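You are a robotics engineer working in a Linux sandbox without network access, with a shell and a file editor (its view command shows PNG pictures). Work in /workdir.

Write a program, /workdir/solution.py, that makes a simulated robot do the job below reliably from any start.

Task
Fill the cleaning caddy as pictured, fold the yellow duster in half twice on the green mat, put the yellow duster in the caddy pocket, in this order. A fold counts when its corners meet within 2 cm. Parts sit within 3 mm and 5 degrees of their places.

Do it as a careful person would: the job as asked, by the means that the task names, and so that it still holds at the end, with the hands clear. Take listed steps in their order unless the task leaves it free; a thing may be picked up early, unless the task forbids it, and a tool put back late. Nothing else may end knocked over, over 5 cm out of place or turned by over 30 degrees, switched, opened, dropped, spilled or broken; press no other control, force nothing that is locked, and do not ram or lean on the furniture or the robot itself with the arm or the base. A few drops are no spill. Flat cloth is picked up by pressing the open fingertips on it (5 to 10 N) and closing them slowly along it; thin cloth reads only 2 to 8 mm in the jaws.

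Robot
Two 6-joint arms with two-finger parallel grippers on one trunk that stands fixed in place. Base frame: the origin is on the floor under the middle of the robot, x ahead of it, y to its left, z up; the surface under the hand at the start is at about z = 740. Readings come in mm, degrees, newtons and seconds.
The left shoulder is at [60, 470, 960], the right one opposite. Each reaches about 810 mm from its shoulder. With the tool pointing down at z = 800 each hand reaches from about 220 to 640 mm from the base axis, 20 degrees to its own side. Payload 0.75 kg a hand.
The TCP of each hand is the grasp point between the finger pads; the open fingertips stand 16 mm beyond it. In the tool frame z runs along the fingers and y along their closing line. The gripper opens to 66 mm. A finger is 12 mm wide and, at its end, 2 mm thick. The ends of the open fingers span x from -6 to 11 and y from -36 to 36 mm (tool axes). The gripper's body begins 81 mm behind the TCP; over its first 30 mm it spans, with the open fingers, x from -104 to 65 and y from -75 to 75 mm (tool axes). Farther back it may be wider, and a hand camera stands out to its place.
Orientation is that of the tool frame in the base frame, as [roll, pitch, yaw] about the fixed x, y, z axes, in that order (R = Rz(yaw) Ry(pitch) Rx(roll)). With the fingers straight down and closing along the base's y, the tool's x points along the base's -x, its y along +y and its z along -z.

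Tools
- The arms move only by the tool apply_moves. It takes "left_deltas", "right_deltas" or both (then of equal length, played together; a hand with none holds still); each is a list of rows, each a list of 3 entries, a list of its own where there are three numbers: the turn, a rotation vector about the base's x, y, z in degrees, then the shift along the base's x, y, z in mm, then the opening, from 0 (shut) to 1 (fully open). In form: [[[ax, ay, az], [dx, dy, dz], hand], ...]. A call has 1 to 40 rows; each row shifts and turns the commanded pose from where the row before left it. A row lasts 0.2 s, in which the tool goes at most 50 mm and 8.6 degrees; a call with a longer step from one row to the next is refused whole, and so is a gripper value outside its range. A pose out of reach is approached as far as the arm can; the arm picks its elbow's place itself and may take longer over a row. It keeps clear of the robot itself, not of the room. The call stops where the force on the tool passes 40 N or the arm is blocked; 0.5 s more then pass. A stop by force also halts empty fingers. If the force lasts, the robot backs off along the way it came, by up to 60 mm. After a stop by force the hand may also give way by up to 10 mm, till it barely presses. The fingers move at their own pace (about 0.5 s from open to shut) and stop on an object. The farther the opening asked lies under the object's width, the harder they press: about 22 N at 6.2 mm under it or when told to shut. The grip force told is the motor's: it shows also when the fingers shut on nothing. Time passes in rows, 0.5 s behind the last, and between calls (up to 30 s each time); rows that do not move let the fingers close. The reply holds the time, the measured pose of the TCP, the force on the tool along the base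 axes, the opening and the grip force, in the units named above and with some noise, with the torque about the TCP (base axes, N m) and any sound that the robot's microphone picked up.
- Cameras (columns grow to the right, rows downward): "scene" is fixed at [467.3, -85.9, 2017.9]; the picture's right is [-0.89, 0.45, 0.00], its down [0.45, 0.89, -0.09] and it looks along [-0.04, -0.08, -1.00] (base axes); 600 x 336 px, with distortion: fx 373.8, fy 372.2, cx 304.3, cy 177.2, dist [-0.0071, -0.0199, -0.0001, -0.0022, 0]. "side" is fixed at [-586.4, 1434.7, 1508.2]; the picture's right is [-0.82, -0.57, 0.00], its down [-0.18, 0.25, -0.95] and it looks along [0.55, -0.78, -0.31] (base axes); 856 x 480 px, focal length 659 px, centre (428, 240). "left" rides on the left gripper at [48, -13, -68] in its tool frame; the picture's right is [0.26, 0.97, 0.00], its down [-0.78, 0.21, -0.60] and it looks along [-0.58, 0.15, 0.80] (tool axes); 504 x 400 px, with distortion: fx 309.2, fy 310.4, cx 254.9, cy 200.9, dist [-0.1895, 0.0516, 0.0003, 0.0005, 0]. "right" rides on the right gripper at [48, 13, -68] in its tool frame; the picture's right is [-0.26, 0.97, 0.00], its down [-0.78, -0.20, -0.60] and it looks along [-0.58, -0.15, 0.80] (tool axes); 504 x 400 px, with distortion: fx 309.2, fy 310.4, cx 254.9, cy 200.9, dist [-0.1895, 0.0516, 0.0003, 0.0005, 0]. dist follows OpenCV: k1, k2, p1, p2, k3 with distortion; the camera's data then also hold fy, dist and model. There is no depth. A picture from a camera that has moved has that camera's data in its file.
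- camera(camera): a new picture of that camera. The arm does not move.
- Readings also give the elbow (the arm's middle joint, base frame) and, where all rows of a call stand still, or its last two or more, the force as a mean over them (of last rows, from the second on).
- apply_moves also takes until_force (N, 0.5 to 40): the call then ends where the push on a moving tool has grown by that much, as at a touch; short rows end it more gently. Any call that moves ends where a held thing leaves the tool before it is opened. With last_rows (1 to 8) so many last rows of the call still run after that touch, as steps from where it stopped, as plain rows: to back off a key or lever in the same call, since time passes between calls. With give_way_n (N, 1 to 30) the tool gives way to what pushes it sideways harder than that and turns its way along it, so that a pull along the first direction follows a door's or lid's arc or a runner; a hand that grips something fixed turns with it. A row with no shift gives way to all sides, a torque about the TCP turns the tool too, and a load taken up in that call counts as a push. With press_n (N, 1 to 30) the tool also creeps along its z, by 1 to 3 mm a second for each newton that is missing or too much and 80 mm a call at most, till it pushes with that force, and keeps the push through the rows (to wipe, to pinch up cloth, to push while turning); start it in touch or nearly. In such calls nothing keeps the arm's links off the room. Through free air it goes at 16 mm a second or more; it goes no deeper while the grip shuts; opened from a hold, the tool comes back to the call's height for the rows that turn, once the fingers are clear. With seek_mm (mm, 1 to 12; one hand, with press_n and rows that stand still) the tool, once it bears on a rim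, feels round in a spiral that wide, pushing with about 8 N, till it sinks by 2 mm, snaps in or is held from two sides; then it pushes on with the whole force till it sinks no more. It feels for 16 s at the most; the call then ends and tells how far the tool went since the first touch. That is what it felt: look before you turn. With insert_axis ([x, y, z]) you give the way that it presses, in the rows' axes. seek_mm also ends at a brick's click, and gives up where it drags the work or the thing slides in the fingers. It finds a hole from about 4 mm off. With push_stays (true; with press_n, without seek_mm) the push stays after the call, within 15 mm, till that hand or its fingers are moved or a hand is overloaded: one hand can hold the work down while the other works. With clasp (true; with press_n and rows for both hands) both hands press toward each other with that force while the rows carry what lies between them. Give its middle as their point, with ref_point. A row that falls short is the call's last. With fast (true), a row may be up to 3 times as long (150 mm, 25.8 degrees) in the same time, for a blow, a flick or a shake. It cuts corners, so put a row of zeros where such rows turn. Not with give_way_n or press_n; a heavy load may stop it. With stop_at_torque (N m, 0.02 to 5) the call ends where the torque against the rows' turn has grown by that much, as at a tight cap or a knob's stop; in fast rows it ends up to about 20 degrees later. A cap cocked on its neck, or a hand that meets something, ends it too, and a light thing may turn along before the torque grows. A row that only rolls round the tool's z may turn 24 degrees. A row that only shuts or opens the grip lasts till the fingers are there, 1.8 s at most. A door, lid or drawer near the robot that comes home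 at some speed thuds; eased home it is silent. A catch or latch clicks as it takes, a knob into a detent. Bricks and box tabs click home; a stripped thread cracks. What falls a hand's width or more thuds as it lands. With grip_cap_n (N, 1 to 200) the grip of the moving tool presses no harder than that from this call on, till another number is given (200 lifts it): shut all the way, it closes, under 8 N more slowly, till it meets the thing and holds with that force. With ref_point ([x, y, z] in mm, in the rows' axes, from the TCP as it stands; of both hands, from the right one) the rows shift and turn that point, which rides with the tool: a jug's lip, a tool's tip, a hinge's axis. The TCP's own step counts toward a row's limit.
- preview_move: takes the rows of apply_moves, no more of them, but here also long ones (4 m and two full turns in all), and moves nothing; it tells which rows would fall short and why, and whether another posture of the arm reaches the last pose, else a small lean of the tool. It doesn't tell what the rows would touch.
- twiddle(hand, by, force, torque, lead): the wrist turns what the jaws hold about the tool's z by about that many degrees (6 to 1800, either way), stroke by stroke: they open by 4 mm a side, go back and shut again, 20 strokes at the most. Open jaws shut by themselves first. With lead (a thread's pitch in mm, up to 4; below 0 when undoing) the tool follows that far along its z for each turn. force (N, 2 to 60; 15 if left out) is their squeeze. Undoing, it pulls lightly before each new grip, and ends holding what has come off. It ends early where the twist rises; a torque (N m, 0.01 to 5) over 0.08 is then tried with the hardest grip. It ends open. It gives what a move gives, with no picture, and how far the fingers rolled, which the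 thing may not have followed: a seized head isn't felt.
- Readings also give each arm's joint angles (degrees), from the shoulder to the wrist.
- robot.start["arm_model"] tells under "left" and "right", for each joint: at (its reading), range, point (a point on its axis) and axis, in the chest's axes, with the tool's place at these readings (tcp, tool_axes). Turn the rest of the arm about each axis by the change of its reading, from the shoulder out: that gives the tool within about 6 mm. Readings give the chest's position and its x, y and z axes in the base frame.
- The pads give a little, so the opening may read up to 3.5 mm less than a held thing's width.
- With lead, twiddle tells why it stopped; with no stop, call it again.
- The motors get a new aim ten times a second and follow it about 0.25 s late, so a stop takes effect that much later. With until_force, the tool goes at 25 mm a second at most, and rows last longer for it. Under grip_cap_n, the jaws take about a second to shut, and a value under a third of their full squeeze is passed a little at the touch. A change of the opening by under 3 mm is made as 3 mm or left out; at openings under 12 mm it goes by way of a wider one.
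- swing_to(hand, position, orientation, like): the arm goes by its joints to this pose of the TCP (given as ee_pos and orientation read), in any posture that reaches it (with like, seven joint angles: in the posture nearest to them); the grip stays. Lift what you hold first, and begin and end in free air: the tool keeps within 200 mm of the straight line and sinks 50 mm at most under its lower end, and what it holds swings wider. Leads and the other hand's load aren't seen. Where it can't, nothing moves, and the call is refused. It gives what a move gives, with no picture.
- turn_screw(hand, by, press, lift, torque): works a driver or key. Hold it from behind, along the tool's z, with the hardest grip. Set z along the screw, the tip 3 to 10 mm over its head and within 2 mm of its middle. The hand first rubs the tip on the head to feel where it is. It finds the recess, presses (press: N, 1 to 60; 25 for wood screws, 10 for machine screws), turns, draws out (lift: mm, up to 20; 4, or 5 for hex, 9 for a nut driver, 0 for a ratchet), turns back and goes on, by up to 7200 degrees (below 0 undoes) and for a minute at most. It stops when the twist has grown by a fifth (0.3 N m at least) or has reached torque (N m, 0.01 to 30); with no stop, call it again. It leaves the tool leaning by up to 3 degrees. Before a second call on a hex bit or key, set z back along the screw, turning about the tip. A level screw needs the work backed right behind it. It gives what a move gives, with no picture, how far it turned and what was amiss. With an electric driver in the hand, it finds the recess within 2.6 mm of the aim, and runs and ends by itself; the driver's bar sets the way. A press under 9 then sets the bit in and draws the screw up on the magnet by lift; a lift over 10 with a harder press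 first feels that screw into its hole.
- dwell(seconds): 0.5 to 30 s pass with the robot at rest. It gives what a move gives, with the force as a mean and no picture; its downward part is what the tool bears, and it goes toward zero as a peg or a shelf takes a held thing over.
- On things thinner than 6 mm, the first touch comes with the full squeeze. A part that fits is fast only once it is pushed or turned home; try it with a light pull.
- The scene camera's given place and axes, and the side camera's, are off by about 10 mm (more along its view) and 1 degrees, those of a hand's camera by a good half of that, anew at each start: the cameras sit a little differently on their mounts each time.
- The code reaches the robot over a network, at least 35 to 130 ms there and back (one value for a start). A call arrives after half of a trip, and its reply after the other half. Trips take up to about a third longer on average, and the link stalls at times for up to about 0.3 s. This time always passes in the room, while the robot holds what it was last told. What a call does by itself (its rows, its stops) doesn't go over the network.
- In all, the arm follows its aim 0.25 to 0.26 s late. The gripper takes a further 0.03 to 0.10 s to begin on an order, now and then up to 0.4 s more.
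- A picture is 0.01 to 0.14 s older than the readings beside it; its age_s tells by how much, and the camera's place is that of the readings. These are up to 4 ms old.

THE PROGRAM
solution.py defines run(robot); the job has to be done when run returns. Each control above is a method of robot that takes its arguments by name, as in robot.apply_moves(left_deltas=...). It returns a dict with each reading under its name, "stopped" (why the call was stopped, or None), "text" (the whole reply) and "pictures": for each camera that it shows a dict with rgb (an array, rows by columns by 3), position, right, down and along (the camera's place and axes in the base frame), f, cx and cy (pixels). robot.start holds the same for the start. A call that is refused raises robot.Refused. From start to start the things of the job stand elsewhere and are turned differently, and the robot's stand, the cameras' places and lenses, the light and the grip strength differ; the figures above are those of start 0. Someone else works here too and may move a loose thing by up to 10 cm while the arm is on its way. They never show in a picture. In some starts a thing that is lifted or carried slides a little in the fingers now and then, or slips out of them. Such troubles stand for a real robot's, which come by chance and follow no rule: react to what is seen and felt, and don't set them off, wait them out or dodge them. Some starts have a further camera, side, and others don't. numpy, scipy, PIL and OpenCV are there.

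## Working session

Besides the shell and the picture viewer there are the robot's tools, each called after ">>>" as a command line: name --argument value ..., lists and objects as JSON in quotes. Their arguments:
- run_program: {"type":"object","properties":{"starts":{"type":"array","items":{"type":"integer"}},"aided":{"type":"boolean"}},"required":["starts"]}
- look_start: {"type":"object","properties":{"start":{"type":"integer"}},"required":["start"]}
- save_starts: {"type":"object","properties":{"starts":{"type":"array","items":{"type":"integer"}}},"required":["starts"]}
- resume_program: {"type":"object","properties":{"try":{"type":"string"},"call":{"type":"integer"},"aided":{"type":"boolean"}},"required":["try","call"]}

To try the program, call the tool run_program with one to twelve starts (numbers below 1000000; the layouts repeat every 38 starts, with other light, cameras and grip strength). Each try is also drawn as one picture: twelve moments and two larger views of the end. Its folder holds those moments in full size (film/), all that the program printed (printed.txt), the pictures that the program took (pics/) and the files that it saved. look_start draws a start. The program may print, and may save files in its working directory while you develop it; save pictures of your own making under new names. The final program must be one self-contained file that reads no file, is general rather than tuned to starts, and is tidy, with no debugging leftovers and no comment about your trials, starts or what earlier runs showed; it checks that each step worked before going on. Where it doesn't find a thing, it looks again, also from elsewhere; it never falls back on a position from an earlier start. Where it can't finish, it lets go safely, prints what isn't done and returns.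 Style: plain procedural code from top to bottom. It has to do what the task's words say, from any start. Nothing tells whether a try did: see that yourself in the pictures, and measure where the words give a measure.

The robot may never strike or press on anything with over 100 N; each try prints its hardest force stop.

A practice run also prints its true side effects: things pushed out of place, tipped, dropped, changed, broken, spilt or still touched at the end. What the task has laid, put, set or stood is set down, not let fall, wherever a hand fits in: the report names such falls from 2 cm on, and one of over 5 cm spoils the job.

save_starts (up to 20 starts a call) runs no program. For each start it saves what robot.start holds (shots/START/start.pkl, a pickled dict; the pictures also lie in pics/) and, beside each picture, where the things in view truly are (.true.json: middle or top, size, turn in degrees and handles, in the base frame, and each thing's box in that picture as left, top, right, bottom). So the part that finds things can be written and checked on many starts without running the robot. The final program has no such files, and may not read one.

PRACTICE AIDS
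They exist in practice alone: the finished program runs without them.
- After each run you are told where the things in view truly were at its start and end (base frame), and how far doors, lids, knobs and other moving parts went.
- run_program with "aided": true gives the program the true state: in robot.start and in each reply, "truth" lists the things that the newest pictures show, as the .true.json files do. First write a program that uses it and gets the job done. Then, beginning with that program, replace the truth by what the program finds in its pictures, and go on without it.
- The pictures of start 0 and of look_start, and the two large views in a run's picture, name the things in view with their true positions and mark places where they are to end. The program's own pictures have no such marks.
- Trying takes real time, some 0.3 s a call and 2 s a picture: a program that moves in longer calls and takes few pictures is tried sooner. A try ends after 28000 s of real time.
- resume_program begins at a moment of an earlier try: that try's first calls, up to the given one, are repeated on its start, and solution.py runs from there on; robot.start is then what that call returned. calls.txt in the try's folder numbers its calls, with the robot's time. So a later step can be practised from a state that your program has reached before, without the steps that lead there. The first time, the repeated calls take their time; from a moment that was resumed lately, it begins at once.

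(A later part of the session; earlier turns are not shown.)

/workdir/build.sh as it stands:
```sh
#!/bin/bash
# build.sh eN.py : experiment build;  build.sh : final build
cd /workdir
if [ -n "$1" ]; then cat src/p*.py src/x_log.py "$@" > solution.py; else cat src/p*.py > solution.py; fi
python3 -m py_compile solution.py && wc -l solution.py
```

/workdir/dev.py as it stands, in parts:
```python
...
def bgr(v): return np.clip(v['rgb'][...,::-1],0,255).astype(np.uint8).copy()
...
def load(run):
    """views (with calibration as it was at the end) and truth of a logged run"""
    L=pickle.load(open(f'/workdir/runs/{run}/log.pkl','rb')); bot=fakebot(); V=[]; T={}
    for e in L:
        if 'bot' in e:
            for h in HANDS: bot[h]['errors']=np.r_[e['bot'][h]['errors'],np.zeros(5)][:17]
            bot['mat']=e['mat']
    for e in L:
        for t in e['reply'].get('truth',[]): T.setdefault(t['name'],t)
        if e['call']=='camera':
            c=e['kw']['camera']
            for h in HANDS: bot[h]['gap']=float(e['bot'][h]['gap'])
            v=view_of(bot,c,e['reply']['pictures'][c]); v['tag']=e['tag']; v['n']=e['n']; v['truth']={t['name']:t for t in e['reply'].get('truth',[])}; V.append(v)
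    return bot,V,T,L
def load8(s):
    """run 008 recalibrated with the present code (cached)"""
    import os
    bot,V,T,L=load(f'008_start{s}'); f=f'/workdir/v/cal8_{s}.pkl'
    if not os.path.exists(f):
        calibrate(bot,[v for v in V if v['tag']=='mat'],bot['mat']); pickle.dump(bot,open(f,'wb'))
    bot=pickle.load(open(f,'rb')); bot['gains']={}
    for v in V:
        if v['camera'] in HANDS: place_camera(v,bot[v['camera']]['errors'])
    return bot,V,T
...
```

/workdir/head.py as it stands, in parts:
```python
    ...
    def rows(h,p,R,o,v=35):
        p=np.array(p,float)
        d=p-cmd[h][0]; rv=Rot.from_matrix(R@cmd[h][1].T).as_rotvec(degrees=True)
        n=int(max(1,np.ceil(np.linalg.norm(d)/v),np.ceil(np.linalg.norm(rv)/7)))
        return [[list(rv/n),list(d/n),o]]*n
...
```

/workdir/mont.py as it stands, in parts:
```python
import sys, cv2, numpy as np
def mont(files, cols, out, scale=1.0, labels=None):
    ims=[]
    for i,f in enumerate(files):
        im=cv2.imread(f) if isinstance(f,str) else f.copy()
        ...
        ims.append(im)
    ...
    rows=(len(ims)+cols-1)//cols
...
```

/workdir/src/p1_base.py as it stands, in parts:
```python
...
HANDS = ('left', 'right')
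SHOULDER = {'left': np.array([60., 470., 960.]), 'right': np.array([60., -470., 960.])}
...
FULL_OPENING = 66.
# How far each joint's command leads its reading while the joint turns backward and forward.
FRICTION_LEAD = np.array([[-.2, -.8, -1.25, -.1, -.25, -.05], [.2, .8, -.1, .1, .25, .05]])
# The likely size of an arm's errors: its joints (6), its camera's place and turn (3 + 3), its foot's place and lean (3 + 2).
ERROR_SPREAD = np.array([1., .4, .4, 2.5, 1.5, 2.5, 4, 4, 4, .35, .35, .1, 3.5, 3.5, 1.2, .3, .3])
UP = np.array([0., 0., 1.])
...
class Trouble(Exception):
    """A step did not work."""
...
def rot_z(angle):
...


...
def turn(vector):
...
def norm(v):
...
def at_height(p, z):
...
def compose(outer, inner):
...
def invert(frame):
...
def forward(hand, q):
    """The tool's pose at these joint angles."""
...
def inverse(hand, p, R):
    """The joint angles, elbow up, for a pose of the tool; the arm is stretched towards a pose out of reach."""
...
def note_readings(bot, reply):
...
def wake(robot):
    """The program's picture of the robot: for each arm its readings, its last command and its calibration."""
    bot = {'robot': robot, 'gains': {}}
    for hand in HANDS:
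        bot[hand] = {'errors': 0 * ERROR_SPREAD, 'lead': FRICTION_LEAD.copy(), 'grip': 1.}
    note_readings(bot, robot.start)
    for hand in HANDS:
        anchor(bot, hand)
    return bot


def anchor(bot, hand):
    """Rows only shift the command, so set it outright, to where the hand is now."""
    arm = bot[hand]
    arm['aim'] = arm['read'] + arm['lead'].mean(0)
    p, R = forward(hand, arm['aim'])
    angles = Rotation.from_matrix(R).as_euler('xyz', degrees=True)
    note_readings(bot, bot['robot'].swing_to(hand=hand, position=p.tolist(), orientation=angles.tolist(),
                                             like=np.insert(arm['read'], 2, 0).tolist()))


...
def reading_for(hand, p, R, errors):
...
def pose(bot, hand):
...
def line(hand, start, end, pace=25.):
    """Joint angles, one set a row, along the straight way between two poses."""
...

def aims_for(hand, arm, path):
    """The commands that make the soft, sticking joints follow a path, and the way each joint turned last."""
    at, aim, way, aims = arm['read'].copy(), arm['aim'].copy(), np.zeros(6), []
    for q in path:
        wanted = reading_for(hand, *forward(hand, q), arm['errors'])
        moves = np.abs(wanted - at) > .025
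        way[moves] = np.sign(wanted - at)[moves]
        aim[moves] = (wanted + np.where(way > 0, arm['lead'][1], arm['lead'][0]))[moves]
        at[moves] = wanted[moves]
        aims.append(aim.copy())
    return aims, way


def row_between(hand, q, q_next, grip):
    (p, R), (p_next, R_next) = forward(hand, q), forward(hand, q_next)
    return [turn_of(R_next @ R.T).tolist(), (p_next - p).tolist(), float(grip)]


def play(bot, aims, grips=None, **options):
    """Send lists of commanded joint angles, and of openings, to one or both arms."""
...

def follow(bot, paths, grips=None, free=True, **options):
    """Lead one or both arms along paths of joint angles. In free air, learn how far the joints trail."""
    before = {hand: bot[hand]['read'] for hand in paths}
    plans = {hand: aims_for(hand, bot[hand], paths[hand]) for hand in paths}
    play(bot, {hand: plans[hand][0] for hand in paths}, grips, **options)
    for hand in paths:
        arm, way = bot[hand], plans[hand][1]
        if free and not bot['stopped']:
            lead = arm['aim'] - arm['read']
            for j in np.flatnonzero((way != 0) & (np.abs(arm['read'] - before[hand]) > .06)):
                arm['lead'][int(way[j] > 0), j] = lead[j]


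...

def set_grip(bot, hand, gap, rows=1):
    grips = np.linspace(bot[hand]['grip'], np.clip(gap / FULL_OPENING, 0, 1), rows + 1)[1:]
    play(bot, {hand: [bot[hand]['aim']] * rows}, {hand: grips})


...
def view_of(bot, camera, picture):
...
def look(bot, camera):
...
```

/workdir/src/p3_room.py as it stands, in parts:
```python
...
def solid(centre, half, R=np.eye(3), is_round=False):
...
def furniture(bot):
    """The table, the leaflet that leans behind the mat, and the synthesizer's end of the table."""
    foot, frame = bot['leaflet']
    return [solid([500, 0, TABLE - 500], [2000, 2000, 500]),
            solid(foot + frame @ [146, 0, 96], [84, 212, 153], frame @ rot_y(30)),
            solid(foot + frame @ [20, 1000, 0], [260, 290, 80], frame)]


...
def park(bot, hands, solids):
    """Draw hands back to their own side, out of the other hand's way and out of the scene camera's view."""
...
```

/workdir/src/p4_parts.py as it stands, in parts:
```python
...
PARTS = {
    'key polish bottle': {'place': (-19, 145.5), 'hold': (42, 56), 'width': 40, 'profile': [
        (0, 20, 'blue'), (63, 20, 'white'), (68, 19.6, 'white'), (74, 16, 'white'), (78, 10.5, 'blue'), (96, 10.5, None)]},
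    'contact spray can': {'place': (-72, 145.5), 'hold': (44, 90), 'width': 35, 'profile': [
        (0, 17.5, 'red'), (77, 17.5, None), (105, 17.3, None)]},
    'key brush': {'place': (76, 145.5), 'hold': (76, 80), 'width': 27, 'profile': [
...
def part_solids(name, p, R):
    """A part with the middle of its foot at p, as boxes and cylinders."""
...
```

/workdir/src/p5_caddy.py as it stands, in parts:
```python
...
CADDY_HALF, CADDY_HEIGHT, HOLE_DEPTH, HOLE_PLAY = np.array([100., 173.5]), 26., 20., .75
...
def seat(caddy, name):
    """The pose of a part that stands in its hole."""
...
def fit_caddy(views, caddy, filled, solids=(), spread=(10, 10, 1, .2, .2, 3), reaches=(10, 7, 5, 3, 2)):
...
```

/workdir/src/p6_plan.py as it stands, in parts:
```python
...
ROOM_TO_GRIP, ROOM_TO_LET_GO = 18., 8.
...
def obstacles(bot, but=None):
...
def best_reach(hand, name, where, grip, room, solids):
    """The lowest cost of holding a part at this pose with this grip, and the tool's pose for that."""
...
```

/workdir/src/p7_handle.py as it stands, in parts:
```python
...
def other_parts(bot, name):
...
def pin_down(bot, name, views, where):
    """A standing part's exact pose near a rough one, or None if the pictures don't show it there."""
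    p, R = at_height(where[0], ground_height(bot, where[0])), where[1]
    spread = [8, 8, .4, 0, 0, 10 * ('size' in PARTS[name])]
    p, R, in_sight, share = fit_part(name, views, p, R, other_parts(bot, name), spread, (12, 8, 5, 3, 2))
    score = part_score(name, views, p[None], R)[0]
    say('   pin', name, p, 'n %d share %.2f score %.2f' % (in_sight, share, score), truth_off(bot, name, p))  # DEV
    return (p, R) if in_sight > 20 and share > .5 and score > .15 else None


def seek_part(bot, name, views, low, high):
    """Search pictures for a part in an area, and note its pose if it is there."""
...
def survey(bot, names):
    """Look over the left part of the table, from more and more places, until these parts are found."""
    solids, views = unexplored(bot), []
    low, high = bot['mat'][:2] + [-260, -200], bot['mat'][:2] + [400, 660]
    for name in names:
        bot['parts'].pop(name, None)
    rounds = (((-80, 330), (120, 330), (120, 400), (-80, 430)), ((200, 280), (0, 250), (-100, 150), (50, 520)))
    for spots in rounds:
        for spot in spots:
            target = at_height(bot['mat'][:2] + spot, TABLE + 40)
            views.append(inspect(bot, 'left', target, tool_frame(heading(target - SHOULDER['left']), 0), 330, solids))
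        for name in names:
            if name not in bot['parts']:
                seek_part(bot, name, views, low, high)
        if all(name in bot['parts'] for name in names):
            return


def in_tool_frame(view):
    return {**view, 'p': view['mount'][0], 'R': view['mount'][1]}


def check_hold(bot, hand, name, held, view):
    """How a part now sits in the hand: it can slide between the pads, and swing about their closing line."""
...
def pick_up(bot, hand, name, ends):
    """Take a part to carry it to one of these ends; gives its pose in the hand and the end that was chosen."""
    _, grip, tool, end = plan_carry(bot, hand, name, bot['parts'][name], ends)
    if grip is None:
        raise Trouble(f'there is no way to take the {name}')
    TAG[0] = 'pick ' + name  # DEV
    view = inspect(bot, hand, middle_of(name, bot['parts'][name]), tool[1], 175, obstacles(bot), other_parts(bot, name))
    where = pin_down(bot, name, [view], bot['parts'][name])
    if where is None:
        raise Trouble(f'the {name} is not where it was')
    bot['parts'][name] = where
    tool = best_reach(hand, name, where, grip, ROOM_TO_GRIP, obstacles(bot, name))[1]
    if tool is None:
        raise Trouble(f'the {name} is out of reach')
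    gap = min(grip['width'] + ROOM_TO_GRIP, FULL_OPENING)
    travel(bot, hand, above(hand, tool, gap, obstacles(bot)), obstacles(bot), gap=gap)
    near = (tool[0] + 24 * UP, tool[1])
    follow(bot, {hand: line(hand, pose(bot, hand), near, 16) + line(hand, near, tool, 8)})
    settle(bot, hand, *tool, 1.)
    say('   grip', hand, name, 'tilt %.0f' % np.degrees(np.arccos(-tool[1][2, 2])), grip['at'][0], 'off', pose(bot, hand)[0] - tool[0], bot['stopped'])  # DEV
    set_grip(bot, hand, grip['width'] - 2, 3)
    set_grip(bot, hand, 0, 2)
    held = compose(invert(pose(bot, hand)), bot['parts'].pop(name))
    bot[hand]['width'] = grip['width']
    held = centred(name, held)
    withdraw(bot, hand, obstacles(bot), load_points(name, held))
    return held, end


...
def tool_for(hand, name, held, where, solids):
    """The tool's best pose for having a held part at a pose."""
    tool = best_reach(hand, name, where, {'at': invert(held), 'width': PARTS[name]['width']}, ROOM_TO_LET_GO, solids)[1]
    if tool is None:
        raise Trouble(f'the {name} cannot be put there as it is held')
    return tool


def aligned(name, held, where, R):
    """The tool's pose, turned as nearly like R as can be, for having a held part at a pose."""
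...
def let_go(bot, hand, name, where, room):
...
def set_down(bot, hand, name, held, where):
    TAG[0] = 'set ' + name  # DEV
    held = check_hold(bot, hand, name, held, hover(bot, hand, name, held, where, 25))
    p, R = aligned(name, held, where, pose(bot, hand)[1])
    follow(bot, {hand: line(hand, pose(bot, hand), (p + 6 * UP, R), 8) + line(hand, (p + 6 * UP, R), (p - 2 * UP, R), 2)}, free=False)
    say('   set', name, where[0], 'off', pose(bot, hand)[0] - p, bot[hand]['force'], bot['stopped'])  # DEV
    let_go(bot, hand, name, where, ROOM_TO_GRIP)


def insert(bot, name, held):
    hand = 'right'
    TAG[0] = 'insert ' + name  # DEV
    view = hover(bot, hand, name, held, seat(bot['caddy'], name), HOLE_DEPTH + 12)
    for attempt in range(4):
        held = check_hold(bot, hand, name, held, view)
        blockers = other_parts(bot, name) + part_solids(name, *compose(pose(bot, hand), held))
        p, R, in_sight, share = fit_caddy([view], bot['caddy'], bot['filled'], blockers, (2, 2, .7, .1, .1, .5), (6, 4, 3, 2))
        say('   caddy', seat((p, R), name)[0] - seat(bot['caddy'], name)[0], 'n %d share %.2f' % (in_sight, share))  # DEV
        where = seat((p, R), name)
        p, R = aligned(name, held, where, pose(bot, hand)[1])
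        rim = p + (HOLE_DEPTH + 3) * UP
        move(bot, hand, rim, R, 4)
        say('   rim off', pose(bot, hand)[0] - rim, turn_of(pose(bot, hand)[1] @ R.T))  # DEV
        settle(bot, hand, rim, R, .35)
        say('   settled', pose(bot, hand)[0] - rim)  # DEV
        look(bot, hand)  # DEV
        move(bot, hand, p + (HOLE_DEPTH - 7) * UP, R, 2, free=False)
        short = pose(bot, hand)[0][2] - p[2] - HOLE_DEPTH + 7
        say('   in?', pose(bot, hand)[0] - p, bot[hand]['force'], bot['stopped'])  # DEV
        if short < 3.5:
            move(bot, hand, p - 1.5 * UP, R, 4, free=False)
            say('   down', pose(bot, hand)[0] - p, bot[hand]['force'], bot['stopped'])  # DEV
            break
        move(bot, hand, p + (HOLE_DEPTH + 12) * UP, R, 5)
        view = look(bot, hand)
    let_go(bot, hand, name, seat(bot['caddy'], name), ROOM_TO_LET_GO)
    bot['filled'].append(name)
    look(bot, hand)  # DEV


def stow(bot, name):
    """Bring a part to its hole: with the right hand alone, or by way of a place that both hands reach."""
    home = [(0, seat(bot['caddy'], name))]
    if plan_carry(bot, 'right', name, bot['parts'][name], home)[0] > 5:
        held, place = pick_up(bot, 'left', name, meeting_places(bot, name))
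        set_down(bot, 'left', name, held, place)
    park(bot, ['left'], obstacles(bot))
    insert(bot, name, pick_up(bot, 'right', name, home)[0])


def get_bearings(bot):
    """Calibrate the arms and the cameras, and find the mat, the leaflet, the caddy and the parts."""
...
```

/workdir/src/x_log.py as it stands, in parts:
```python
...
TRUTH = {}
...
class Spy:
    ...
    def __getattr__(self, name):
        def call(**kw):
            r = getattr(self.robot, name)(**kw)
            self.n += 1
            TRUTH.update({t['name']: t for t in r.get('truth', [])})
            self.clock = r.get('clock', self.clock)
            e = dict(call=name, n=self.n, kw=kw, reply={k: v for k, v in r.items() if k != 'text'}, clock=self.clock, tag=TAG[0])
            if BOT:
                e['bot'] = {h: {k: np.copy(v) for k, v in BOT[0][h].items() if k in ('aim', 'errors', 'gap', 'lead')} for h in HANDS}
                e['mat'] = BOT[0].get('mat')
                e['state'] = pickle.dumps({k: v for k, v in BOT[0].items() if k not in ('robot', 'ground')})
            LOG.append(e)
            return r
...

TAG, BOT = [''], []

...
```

View /workdir/v/a.png

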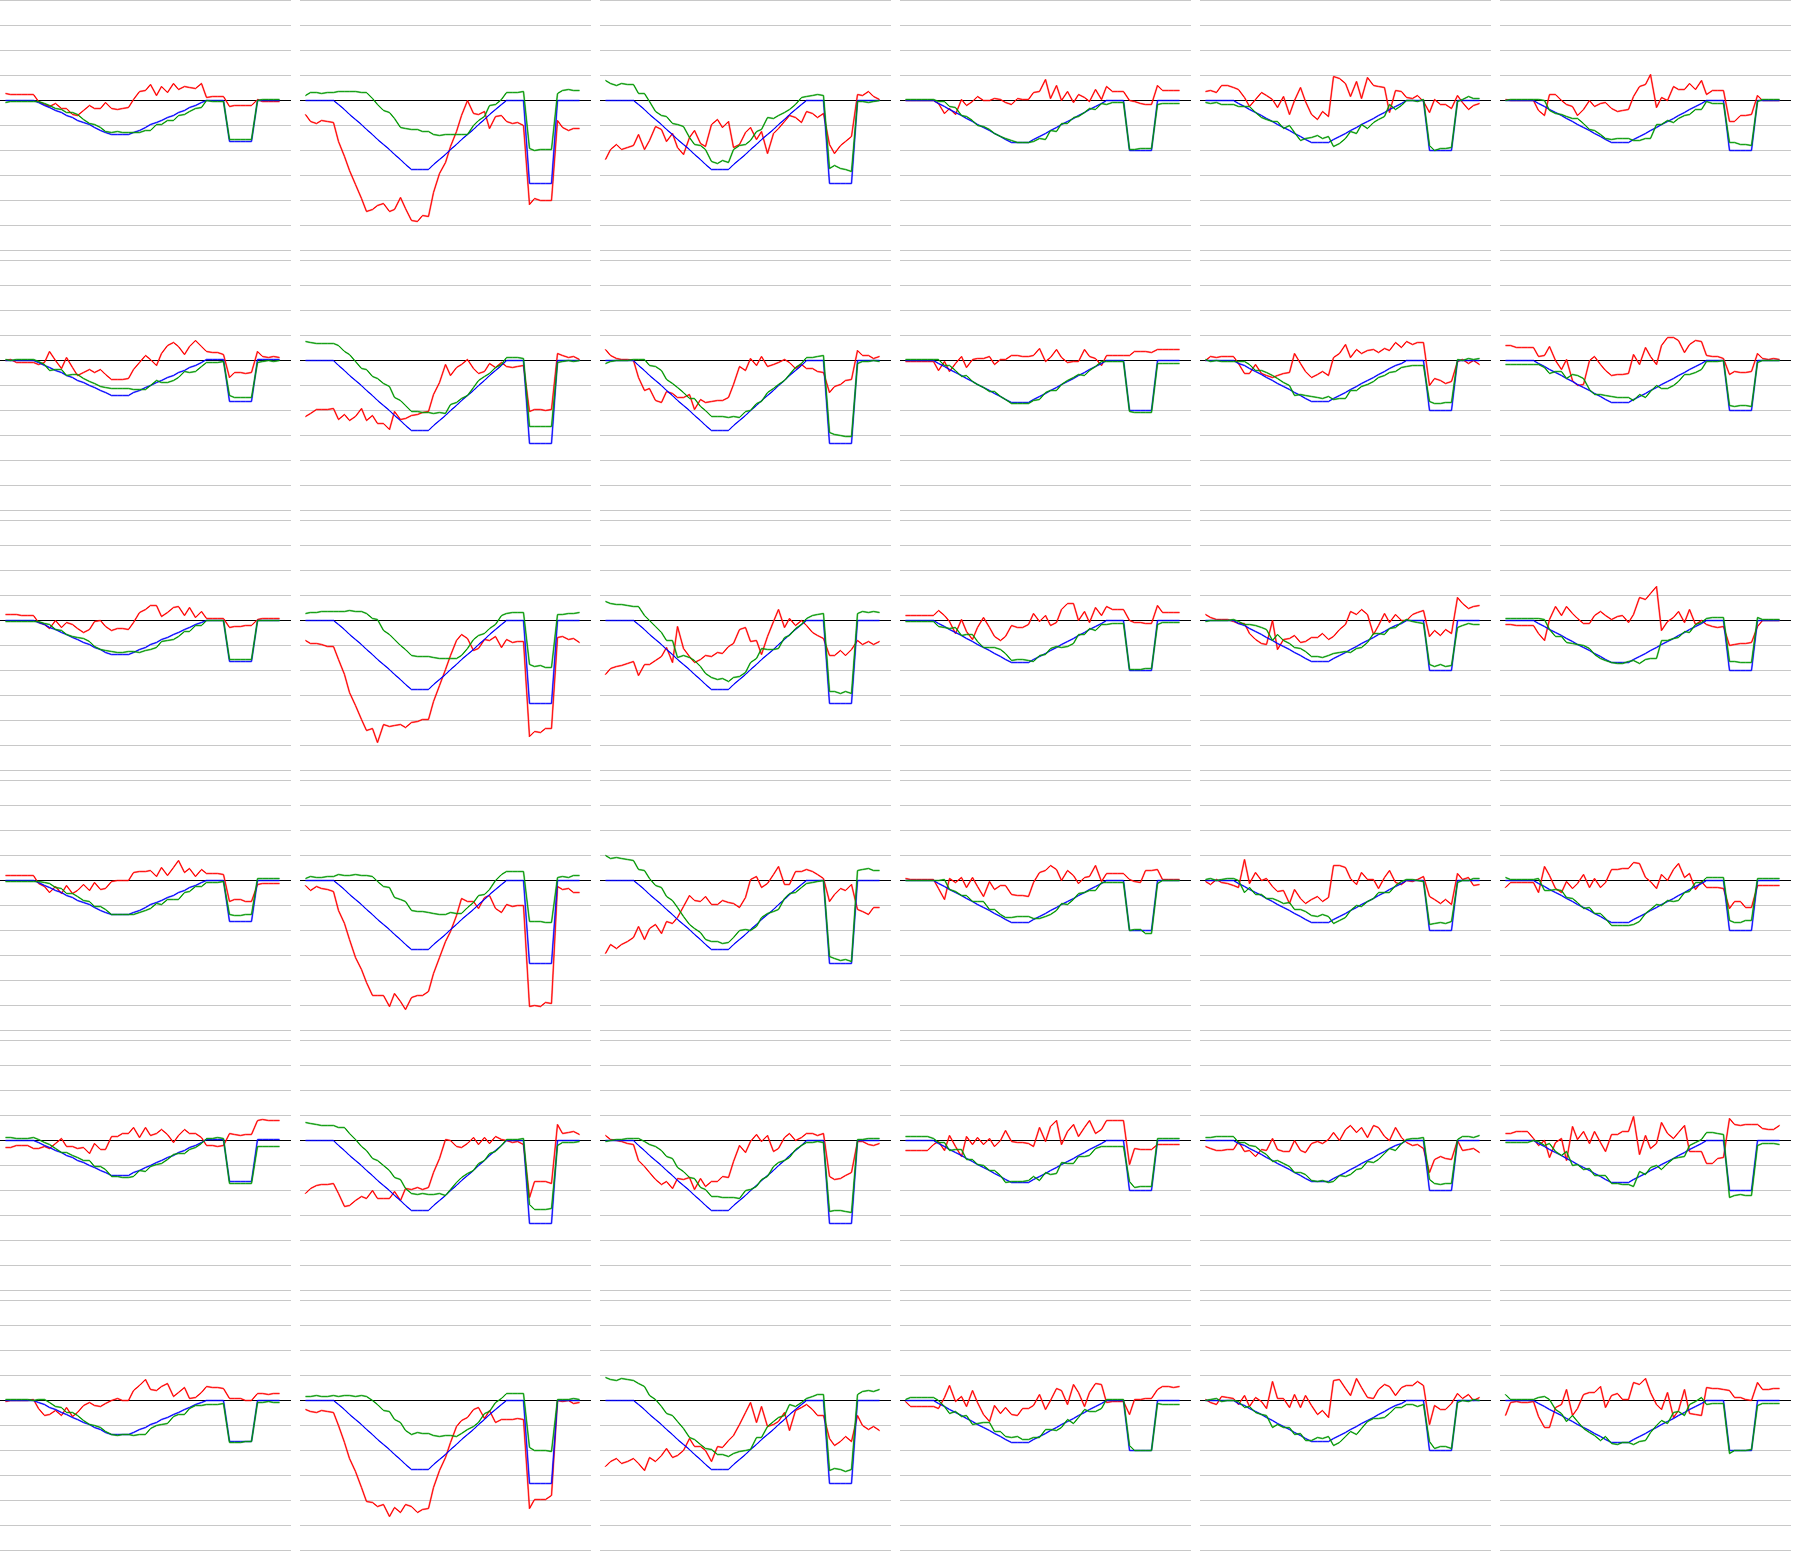

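```bash
cd /workdir; cat > t_lead.py <<'E'
from dev import *
D=[]
for ri,run in enumerate([f'008_start{s}' for s in (0,3,12,18,21,26)]+[f'009_start{s}' for s in (3,12,21)]):
    L=pickle.load(open(f'runs/{run}/log.pkl','rb')); b0={x:{} for x in HANDS}; last={}
    if run.startswith('008'): continue
    for e in L:
        if e['call']=='camera' or 'bot' not in e: continue
        note_readings(b0,e['reply'])
        for h in HANDS:
            r=b0[h]['read']; aim=e['bot'][h]['aim']; rows=e['kw'].get(h+'_deltas')
            if rows and len(rows)<40 and len(rows)>2 and e['tag'][:3] not in ('set','ins'):
                p,R=forward(h,aim); Q=[aim]
                for sp,sh,_ in rows[::-1]:
                    p=p-sh; R=turn(sp).T@R; Q.append(inverse(h,p,R))
                Q=np.array(Q); way=np.zeros(6)
                for j in range(6):
                    d=aim[j]-Q[:,j]; big=np.flatnonzero(np.abs(d)>2.5)
                    if len(big) and np.all(d[:big[0]]*np.sign(d[big[0]])>=-1e-6): way[j]=np.sign(d[big[0]])
                D.append(np.r_[ri,HANDS.index(h),r,aim-r,way])
D=np.array(D); q=np.radians(D[:,2:8]); print(len(D))
def levers(q):
    P=[forward('right',np.degrees(x)) for x in q]
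    el=300*np.sin(q[:,1])+59.55*np.cos(q[:,1]); w=el+300*np.sin(q[:,1]+q[:,2]); t=np.array([(p-SHOULDER['right'])@[np.cos(x[0]),np.sin(x[0]),0] for (p,R),x in zip(P,q)])
    return el/300,(w-el)/300,(t-w)/200
a,b,c=levers(q)
for j in range(6):
  for w in(-1,1):
    m=D[:,14+j]==w; y=D[m,8+j]; X=np.c_[np.ones(m.sum()),a[m],b[m],c[m]] if j in(1,2) else np.c_[np.ones(m.sum()),c[m]] if j==4 else np.ones((m.sum(),1))
    k=np.linalg.lstsq(X,y,rcond=None)[0]; r=y-X@k
    print(j+1,w,m.sum(),k,'sd %.2f (raw %.2f)'%(r.std(),y.std()),'per run/arm',np.array([r[(D[m,0]==i)&(D[m,1]==h)].mean() for i in np.unique(D[:,0]) for h in (0,1)]))
L=pickle.load(open('runs/009_start0/log.pkl','rb')); print({k:v for k,v in L[72]['reply'].items() if 'left' not in k and 'right' not in k})
E
python3 t_lead.py 2>&1 | grep -v Warn
```

```text
168
1 -1 44 [-0.12] sd 0.19 (raw 0.19) per run/arm [ 0.03 -0.05  0.09 -0.01  0.02 -0.14]
1 1 63 [0.1] sd 0.14 (raw 0.14) per run/arm [ 0.02 -0.05  0.04 -0.02  0.06 -0.05]
2 -1 56 [-0.4  -1.49 -0.72 -0.19] sd 0.14 (raw 0.57) per run/arm [ 0.   -0.07  0.04 -0.01  0.06 -0.04]
2 1 86 [-0.33 -0.35  0.37 -0.3 ] sd 0.24 (raw 0.26) per run/arm [-0.02 -0.02  0.05  0.04  0.01 -0.03]
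3 -1 64 [ 0.26 -0.63 -1.04  0.46] sd 0.37 (raw 0.42) per run/arm [ 0.06 -0.03 -0.09  0.07  0.01 -0.03]
3 1 65 [-0.41  0.16  0.34  0.15] sd 0.26 (raw 0.27) per run/arm [-0.06 -0.02  0.05 -0.04 -0.01  0.05]
4 -1 39 [-0.25] sd 0.53 (raw 0.53) per run/arm [ 0.02  0.1  -0.32 -0.    0.04  0.1 ]
4 1 40 [0.21] sd 0.33 (raw 0.33) per run/arm [-0.15  0.2  -0.22  0.01  0.08  0.04]
5 -1 78 [-0.2  -0.13] sd 0.27 (raw 0.27) per run/arm [ 0.1  -0.15 -0.08  0.03 -0.06  0.1 ]
5 1 64 [ 0.27 -0.29] sd 0.29 (raw 0.29) per run/arm [-0.09 -0.03  0.01 -0.09  0.12  0.13]
6 -1 33 [-0.2] sd 0.30 (raw 0.30) per run/arm [ 0.11 -0.1  -0.07  0.06 -0.16  0.07]
6 1 66 [0.15] sd 0.29 (raw 0.29) per run/arm [ 0.04 -0.08  0.13 -0.04  0.03 -0.1 ]
{'stopped': None, 'clock': 186.8, 'chest position': [-0.0, -0.2, 960.0], 'chest axes': [[1.0, 0.0, 0.0], [0.0, 1.0, 0.0], [0.0, 0.0, 1.0]], 'truth': [{'name': 'cleaning caddy', 'centre': [496.0, -529.0, 753.0], 'size': [200.0, 347.0, 26.0], 'yaw': -92.0, 'tilt': 0, 'foot_top_z': [740.0, 766.0]}, {'name': 'contact spray can', 'centre': [306.0, 272.0, 792.0], 'size': [35.0, 35.0, 105.0], 'yaw': -56.0, 'tilt': 0, 'foot_top_z': [740.0, 845.0]}, {'name': 'key polish bottle', 'centre': [216.0, 38.0, 830.0], 'size': [40.0, 40.0, 96.0], 'yaw': 97.0, 'tilt': 0, 'foot_top_z': [782.0, 879.0]}, {'name': 'swab tube', 'centre': [579.0, 216.0, 782.0], 'size': [30.0, 30.0, 85.0], 'yaw': -48.0, 'tilt': 0, 'foot_top_z': [740.0, 825.0]}, {'name': 'key brush', 'centre': [475.0, 73.0, 786.0], 'size': [27.0, 27.0, 92.0], 'yaw': -59.0, 'tilt': 0, 'foot_top_z': [740.0, 832.0]}, {'name': 'head cleaner bottle', 'centre': [617.0, 140.0, 775.0], 'size': [27.0, 27.0, 70.0], 'yaw': -5.0, 'tilt': 0, 'foot_top_z': [740.0, 810.0]}, {'name': 'fader grease pot', 'centre': [309.0, 60.0, 763.0], 'size':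 [43.0, 43.0, 46.0], 'yaw': -157.0, 'tilt': 0, 'foot_top_z': [740.0, 786.0]}, {'name': 'dust blower', 'centre': [489.0, 254.0, 794.0], 'size': [44.0, 44.0, 108.0], 'yaw': -165.0, 'tilt': 0, 'foot_top_z': [740.0, 848.0]}, {'name': 'cleaning cassette box', 'centre': [459.0, 160.0, 773.0], 'size': [102.0, 14.0, 66.0], 'yaw': -109.0, 'tilt': 0, 'foot_top_z': [740.0, 806.0]}, {'name': 'screen wipes pack', 'centre': [415.0, 66.0, 770.0], 'size': [50.0, 20.0, 60.0], 'yaw': -98.0, 'tilt': 0, 'foot_top_z': [740.0, 800.0]}, {'name': 'yellow duster', 'centre': [414.0, -217.0, 743.0], 'corners': [[252.0, -90.0, 743.0], [285.0, -369.0, 744.0], [567.0, -340.0, 743.0], [534.0, -61.0, 743.0]], 'top_z': 745.0, 'own_corners': [[252.0, -90.0, 743.0], [285.0, -369.0, 744.0], [567.0, -340.0, 743.0], [534.0, -61.0, 743.0]], 'lies_open': 1.0}, {'name': 'green mat', 'top': [410.0, -185.0, 742.0], 'size': [380.0, 360.0], 'yaw': -90.0}, {'name': 'caddy pocket', 'top': [423.0, -527.0, 746.0], 'size': [188.0, 188.0], 'yaw': -92.0}, {'name': 'caddy leaflet', 'centre': [688.0, -169.0, 873.0], 'size': [420.0, 193.0, 265.0], 'yaw': -90.0, 'tilt': 0, 'foot_top_z': [740.0, 1005.0]}, {'name': 'orange patch lead', 'centre': [405.0, 362.0, 742.0], 'corners': [[383.0, 435.0, 745.0], [387.0, 303.0, 742.0], [419.0, 300.0, 742.0], [427.0, 435.0, 745.0]], 'top_z': 745.0}, {'name': 'yellow patch lead', 'centre': [315.0, 437.0, 742.0], 'corners': [[293.0, 510.0, 745.0], [297.0, 378.0, 742.0], [329.0, 375.0, 742.0], [337.0, 510.0, 745.0]], 'top_z': 745.0}], 'pictures': {}}
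```

```bash
cd /workdir; cat >> dev.py <<'E'
def views9(run,tags=None):
    """views of a logged run with the state at the time"""
    L=pickle.load(open(f'/workdir/runs/{run}/log.pkl','rb')); V=[]; last=None
    for e in L:
        if e['call']=='camera' and (tags is None or e['tag'].startswith(tags)):
            bot=pickle.loads(e['state']); c=e['kw']['camera']
            v=view_of(bot,c,e['reply']['pictures'][c]); v.update(tag=e['tag'],n=e['n'],bot=bot,truth={t['name']:t for t in e['reply'].get('truth',[])}); V.append(v)
    return V
def say(*a): pass
def truth_off(*a): return ''
TAG=['']
E
cat > t1.py <<'E'
from dev import *
V=views9('009_start3',('set','insert'))
ims=[];lab=[]
for v in V:
    if v['n'] in (72,89,95,113,130,136,154,168,174,192,209,229): ims.append(bgr(v)); lab.append('%d %s'%(v['n'],v['tag']))
mont(ims,4,'v/a.png',.9,lab)
E
python3 t1.py
```

```text
(no output)
```

View /workdir/v/a.png

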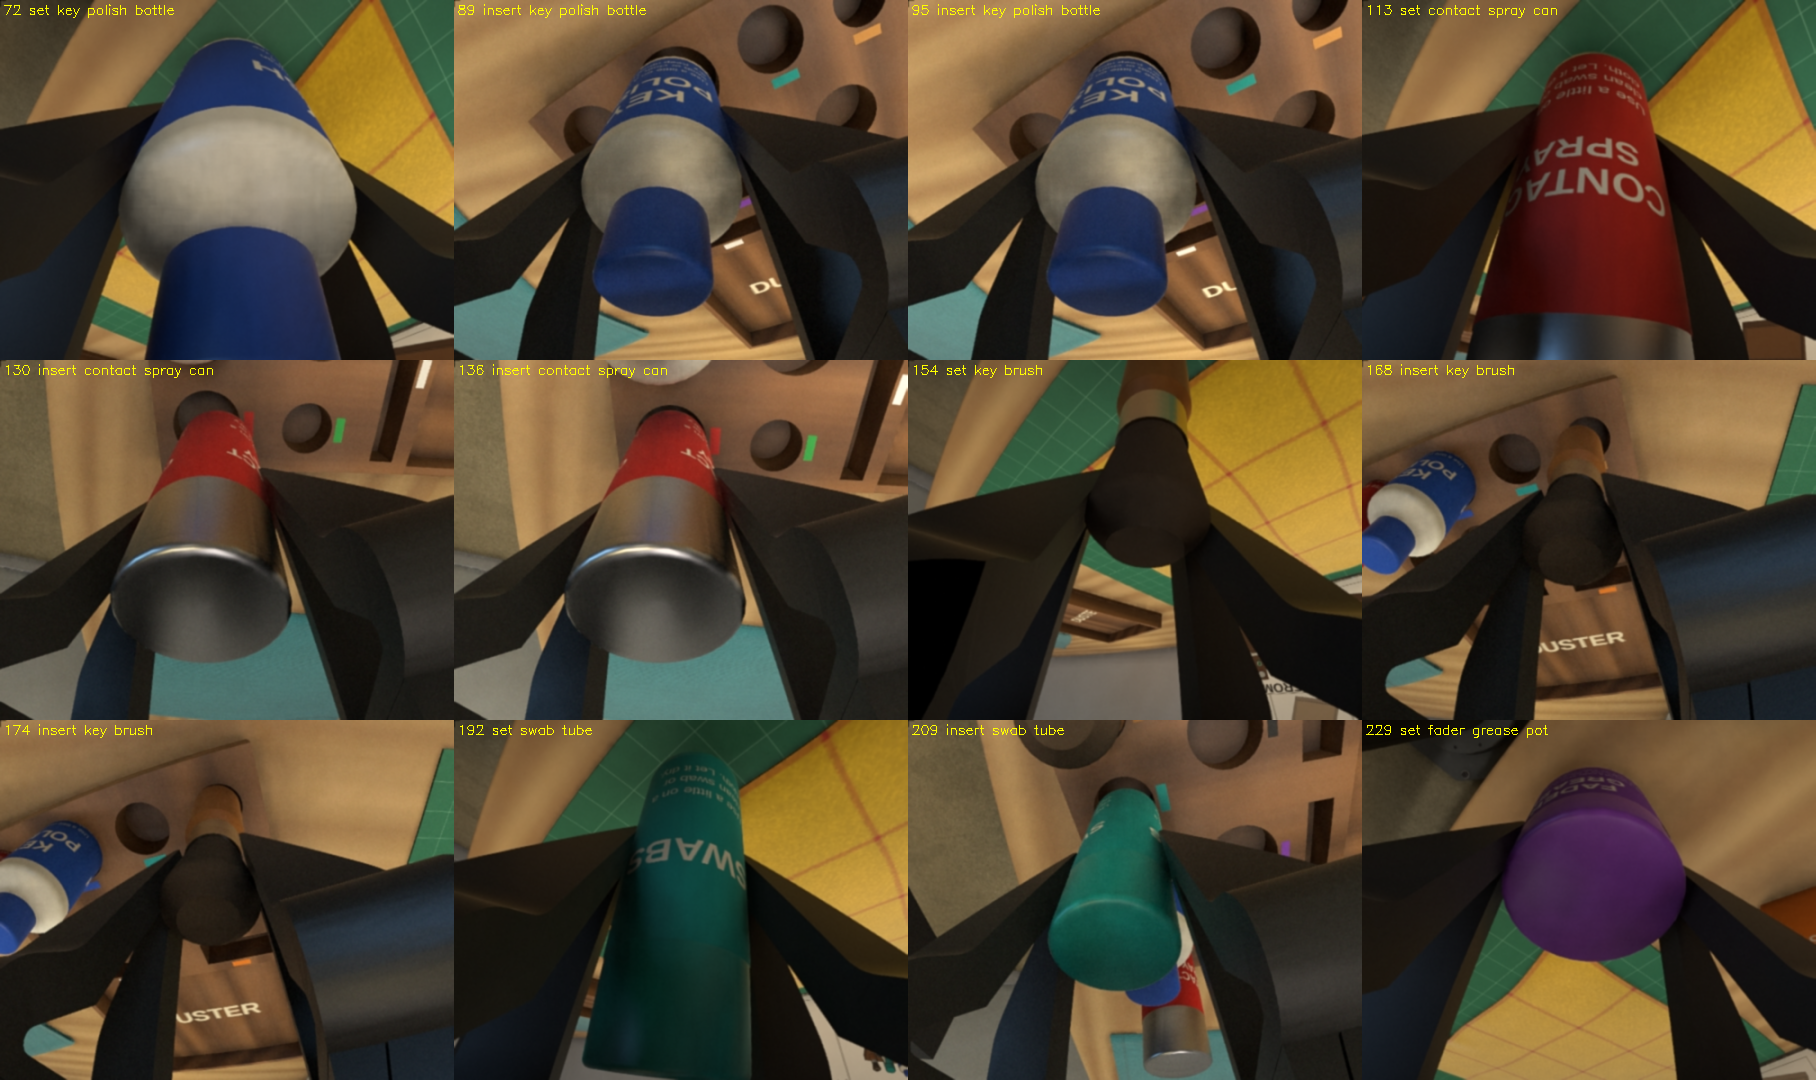

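```bash
cd /workdir; python3 - <<'E'
def sub(f,a,b,c=1):
    s=open(f).read(); assert a in s,(f,a); open(f,'w').write(s.replace(a,b) if c==0 else s.replace(a,b,c))
def between(f,a,b,new):
    s=open(f).read(); i=s.index(a); j=s.index(b,i) if b else len(s); open(f,'w').write(s[:i]+new+s[j:])
open('ed.py','w').write('''def sub(f,a,b,c=1):
    f='/workdir/src/'+f; s=open(f).read(); assert a in s,(f,a); open(f,'w').write(s.replace(a,b) if c==0 else s.replace(a,b,c))
def between(f,a,b,new):
    f='/workdir/src/'+f; s=open(f).read(); i=s.index(a); j=s.index(b,i) if b else len(s); open(f,'w').write(s[:i]+new+s[j:])
''')
f='src/p1_base.py'
between(f,"# How far each joint's command leads","# The likely size","")
sub(f,"bot[hand] = {'errors': 0 * ERROR_SPREAD, 'lead': FRICTION_LEAD.copy(), 'grip': 1.}","bot[hand] = {'errors': 0 * ERROR_SPREAD, 'grip': 1.}")
sub(f,"arm['aim'] = arm['read'] + arm['lead'].mean(0)","arm['aim'] = arm['read'] + friction_leads(arm['read']).mean(0)")
sub(f,"def anchor(",'''def friction_leads(q):
    """How far each joint's command leads its reading while it turns backward and forward; the shoulder's load adds to it."""
    upper, fore, tool = np.sin(np.radians([q[1] + 11, q[1] + q[2], q[1] + q[2] + q[4]]))
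    return np.array([[-.14, -.35 - 1.35 * upper - .7 * fore - .15 * tool, -.8, -.1, -.2, -.15],
                     [.14, -.05 - .35 * upper - .1 * tool, -.1, .1, .22, .15]])


def anchor(''')
between(f,"def aims_for","def row_between",'''def aims_for(hand, arm, path):
    """The commands that make the soft, sticking joints follow a path."""
    at, aim, aims = arm['read'].copy(), arm['aim'].copy(), []
    for q in path:
        wanted = reading_for(hand, *forward(hand, q), arm['errors'])
        moves, leads = np.abs(wanted - at) > .04, friction_leads(wanted)
        aim[moves] = (wanted + np.where(wanted > at, leads[1], leads[0]))[moves]
        at[moves] = wanted[moves]
        aims.append(aim.copy())
    return aims


''')
between(f,"def follow(","def set_grip",'''def follow(bot, paths, grips=None, **options):
    """Lead one or both arms along paths of joint angles."""
    play(bot, {hand: aims_for(hand, bot[hand], paths[hand]) for hand in paths}, grips, **options)


def move(bot, hand, p, R, pace=25., **options):
    follow(bot, {hand: line(hand, pose(bot, hand), (p, R), pace)}, **options)


def settle(bot, hand, p, R, within, tries=3):
    """Nudge the joints until the tool is truly at this pose."""
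    arm = bot[hand]
    for _ in range(tries):
        if norm(pose(bot, hand)[0] - p) < within:
            return
        off = reading_for(hand, p, R, arm['errors']) - arm['read']
        lead, leads = arm['aim'] - arm['read'], friction_leads(arm['read'])
        lead = np.where(off > 0, np.maximum(lead, leads[1] - .1), np.minimum(lead, leads[0] + .1))
        play(bot, {hand: [np.where(np.abs(off) > [.05, .05, .08, .12, .12, .3], arm['read'] + off + lead, arm['aim'])]})


''')
f='src/p3_room.py'
sub(f,'''"""The table, the leaflet that leans behind the mat, and the synthesizer's end of the table."""''','''"""The table, the robot's own stand, the leaflet behind the mat, and the synthesizer's end of the table."""''')
sub(f,"""[2000, 2000, 500]),
            solid(foot""","""[2000, 2000, 500]), solid([0, 0, 640], [192, 800, 200]),
            solid(foot""")
f='src/p7_handle.py'
sub(f,", free=False","",0)
sub(f,"""    spread = [8, 8, .4, 0, 0, 10""","""    spread = [8, 8, .5, .7, .7, 10""")
sub(f,"rounds = (((-80, 330), (120, 330), (120, 400), (-80, 430)), ((200, 280), (0, 250), (-100, 150), (50, 520)))",
"rounds = (((-110, 400), (-110, 230), (30, 270), (190, 300), (170, 420), (20, 420)), ((240, 280), (50, 150), (-100, 60), (50, 530)))")
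sub(f,"return {**view, 'p': view['mount'][0], 'R': view['mount'][1]}","return {**view, 'p': view['mount'][0], 'R': view['mount'][1], 'open': np.ones(view['rgb'].shape[:2], np.float32)}")
sub(f,"""    if where is None:
        raise Trouble(f'the {name} is not where it was')
""","""    if where is None:
        old = bot['parts'].pop(name)[0]
        seek_part(bot, name, [view], old[:2] - 130, old[:2] + 130)
        raise Trouble(f'the {name} is not where it was')
""")
sub(f,"    settle(bot, hand, *tool, 1.)\n","    say('   first', pose(bot, hand)[0] - tool[0])  # DEV\n    settle(bot, hand, *tool, 1.5)\n")
between(f,"    for attempt in range(4):","def stow",'''    held = check_hold(bot, hand, name, held, view)
    blockers = other_parts(bot, name) + part_solids(name, *compose(pose(bot, hand), held))
    p, R, in_sight, share = fit_caddy([view], bot['caddy'], bot['filled'], blockers, (2, 2, .7, .1, .1, .5), (6, 4, 3, 2))
    say('   caddy', seat((p, R), name)[0] - seat(bot['caddy'], name)[0], 'n %d share %.2f' % (in_sight, share))  # DEV
    p, R = aligned(name, held, seat((p, R), name), pose(bot, hand)[1])
    miss = OFFSET[0] * rot_z(np.random.uniform(0, 360))[:, 0]  # DEV
    p = p + miss  # DEV
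    rim = p + (HOLE_DEPTH + 3) * UP
    move(bot, hand, rim, R, 4)
    say('   rim off', pose(bot, hand)[0] - rim, 'miss', miss)  # DEV
    settle(bot, hand, rim, R, .7)
    say('   settled', pose(bot, hand)[0] - rim)  # DEV
    move(bot, hand, p + (HOLE_DEPTH - 7) * UP, R, 2)
    p = p - miss  # DEV
    say('   in?', pose(bot, hand)[0] - p, bot[hand]['force'], bot['stopped'])  # DEV
    if pose(bot, hand)[0][2] - p[2] > HOLE_DEPTH - 4:
        reply = bot['robot'].apply_moves(right_deltas=[[[0, 0, 0], [0, 0, 0], 0]] * 3, press_n=6, seek_mm=5, insert_axis=[0, 0, -1])
        note_readings(bot, reply)
        say('   SEEK', pose(bot, hand)[0] - p, bot[hand]['force'], bot['stopped'], [l for l in reply['text'].split('\\n') if not l.startswith(('left', 'right', 'chest', 'clock'))][:3])  # DEV
        anchor(bot, hand)
        say('   anchored', pose(bot, hand)[0] - p, bot[hand]['force'])  # DEV
        check_hold(bot, hand, name, held, look(bot, hand))  # DEV
    here = pose(bot, hand)
    move(bot, hand, at_height(here[0], p[2] - 1.5), here[1], 4)
    say('   down', pose(bot, hand)[0] - p, bot[hand]['force'], bot['stopped'])  # DEV
    look(bot, hand)  # DEV
    let_go(bot, hand, name, seat(bot['caddy'], name), ROOM_TO_LET_GO)
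    bot['filled'].append(name)
    look(bot, hand)  # DEV
    say('   END', TRUTH[name]['foot_top_z'], truth_off(bot, name, seat(bot['caddy'], name)[0]), TRUTH['cleaning caddy']['centre'])  # DEV


''')
sub(f,"""    tool = best_reach(hand, name, where, {'at': invert(held), 'width': PARTS[name]['width']}, ROOM_TO_LET_GO, solids)[1]
""","""    grip = {'at': invert(held), 'width': PARTS[name]['width']}
    tool = best_reach(hand, name, (where[0] + 4 * UP, where[1]), grip, ROOM_TO_LET_GO, solids)[1]
""")
sub(f,"""as it is held')
    return tool
""","""as it is held')
    return tool[0] - 4 * UP, tool[1]
""")
sub('src/x_log.py',"TAG, BOT = [''], []","TAG, BOT, OFFSET = [''], [], [0]\nimport os\nSTART = int(os.getcwd().split('start')[-1].split('_')[0]) if 'start' in os.getcwd() else -1")
sub('src/x_log.py',"""            self.n += 1
""","""            self.n += 1
            for t in r.get('truth', []):
                o = TRUTH.get(t['name'])
                if o and 'centre' in t and t['name'] in (*PARTS, 'cleaning caddy', 'yellow duster') and BOT and t['name'] not in TAG[0]:
                    if norm(np.subtract(t['centre'], o['centre'])) > 4:
                        say('!! MOVED', t['name'], o['centre'], t['centre'], t.get('tilt'), 'during', name, TAG[0])
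""")
E
cat > e2.py <<'E'
def experiment(bot):
    OFFSET[0] = 2.5 * (START % 2)
    get_bearings(bot)
    for name in PARTS:
        say('==', name)
        for attempt in range(3):
            try:
                if name not in bot['parts']:
                    park(bot, ['right'], obstacles(bot))
                    survey(bot, [name])
                if name not in bot['parts']:
                    print('LOST', name); return
                stow(bot, name)
                break
            except Trouble as t:
                say('TROUBLE', t); print('TROUBLE', t)
                if min(bot[h]['grip'] for h in HANDS) < .05:
                    look(bot, 'left'); look(bot, 'right'); return
    park(bot, HANDS, obstacles(bot))
E
./build.sh e2.py
```

```text
1405 solution.py
```

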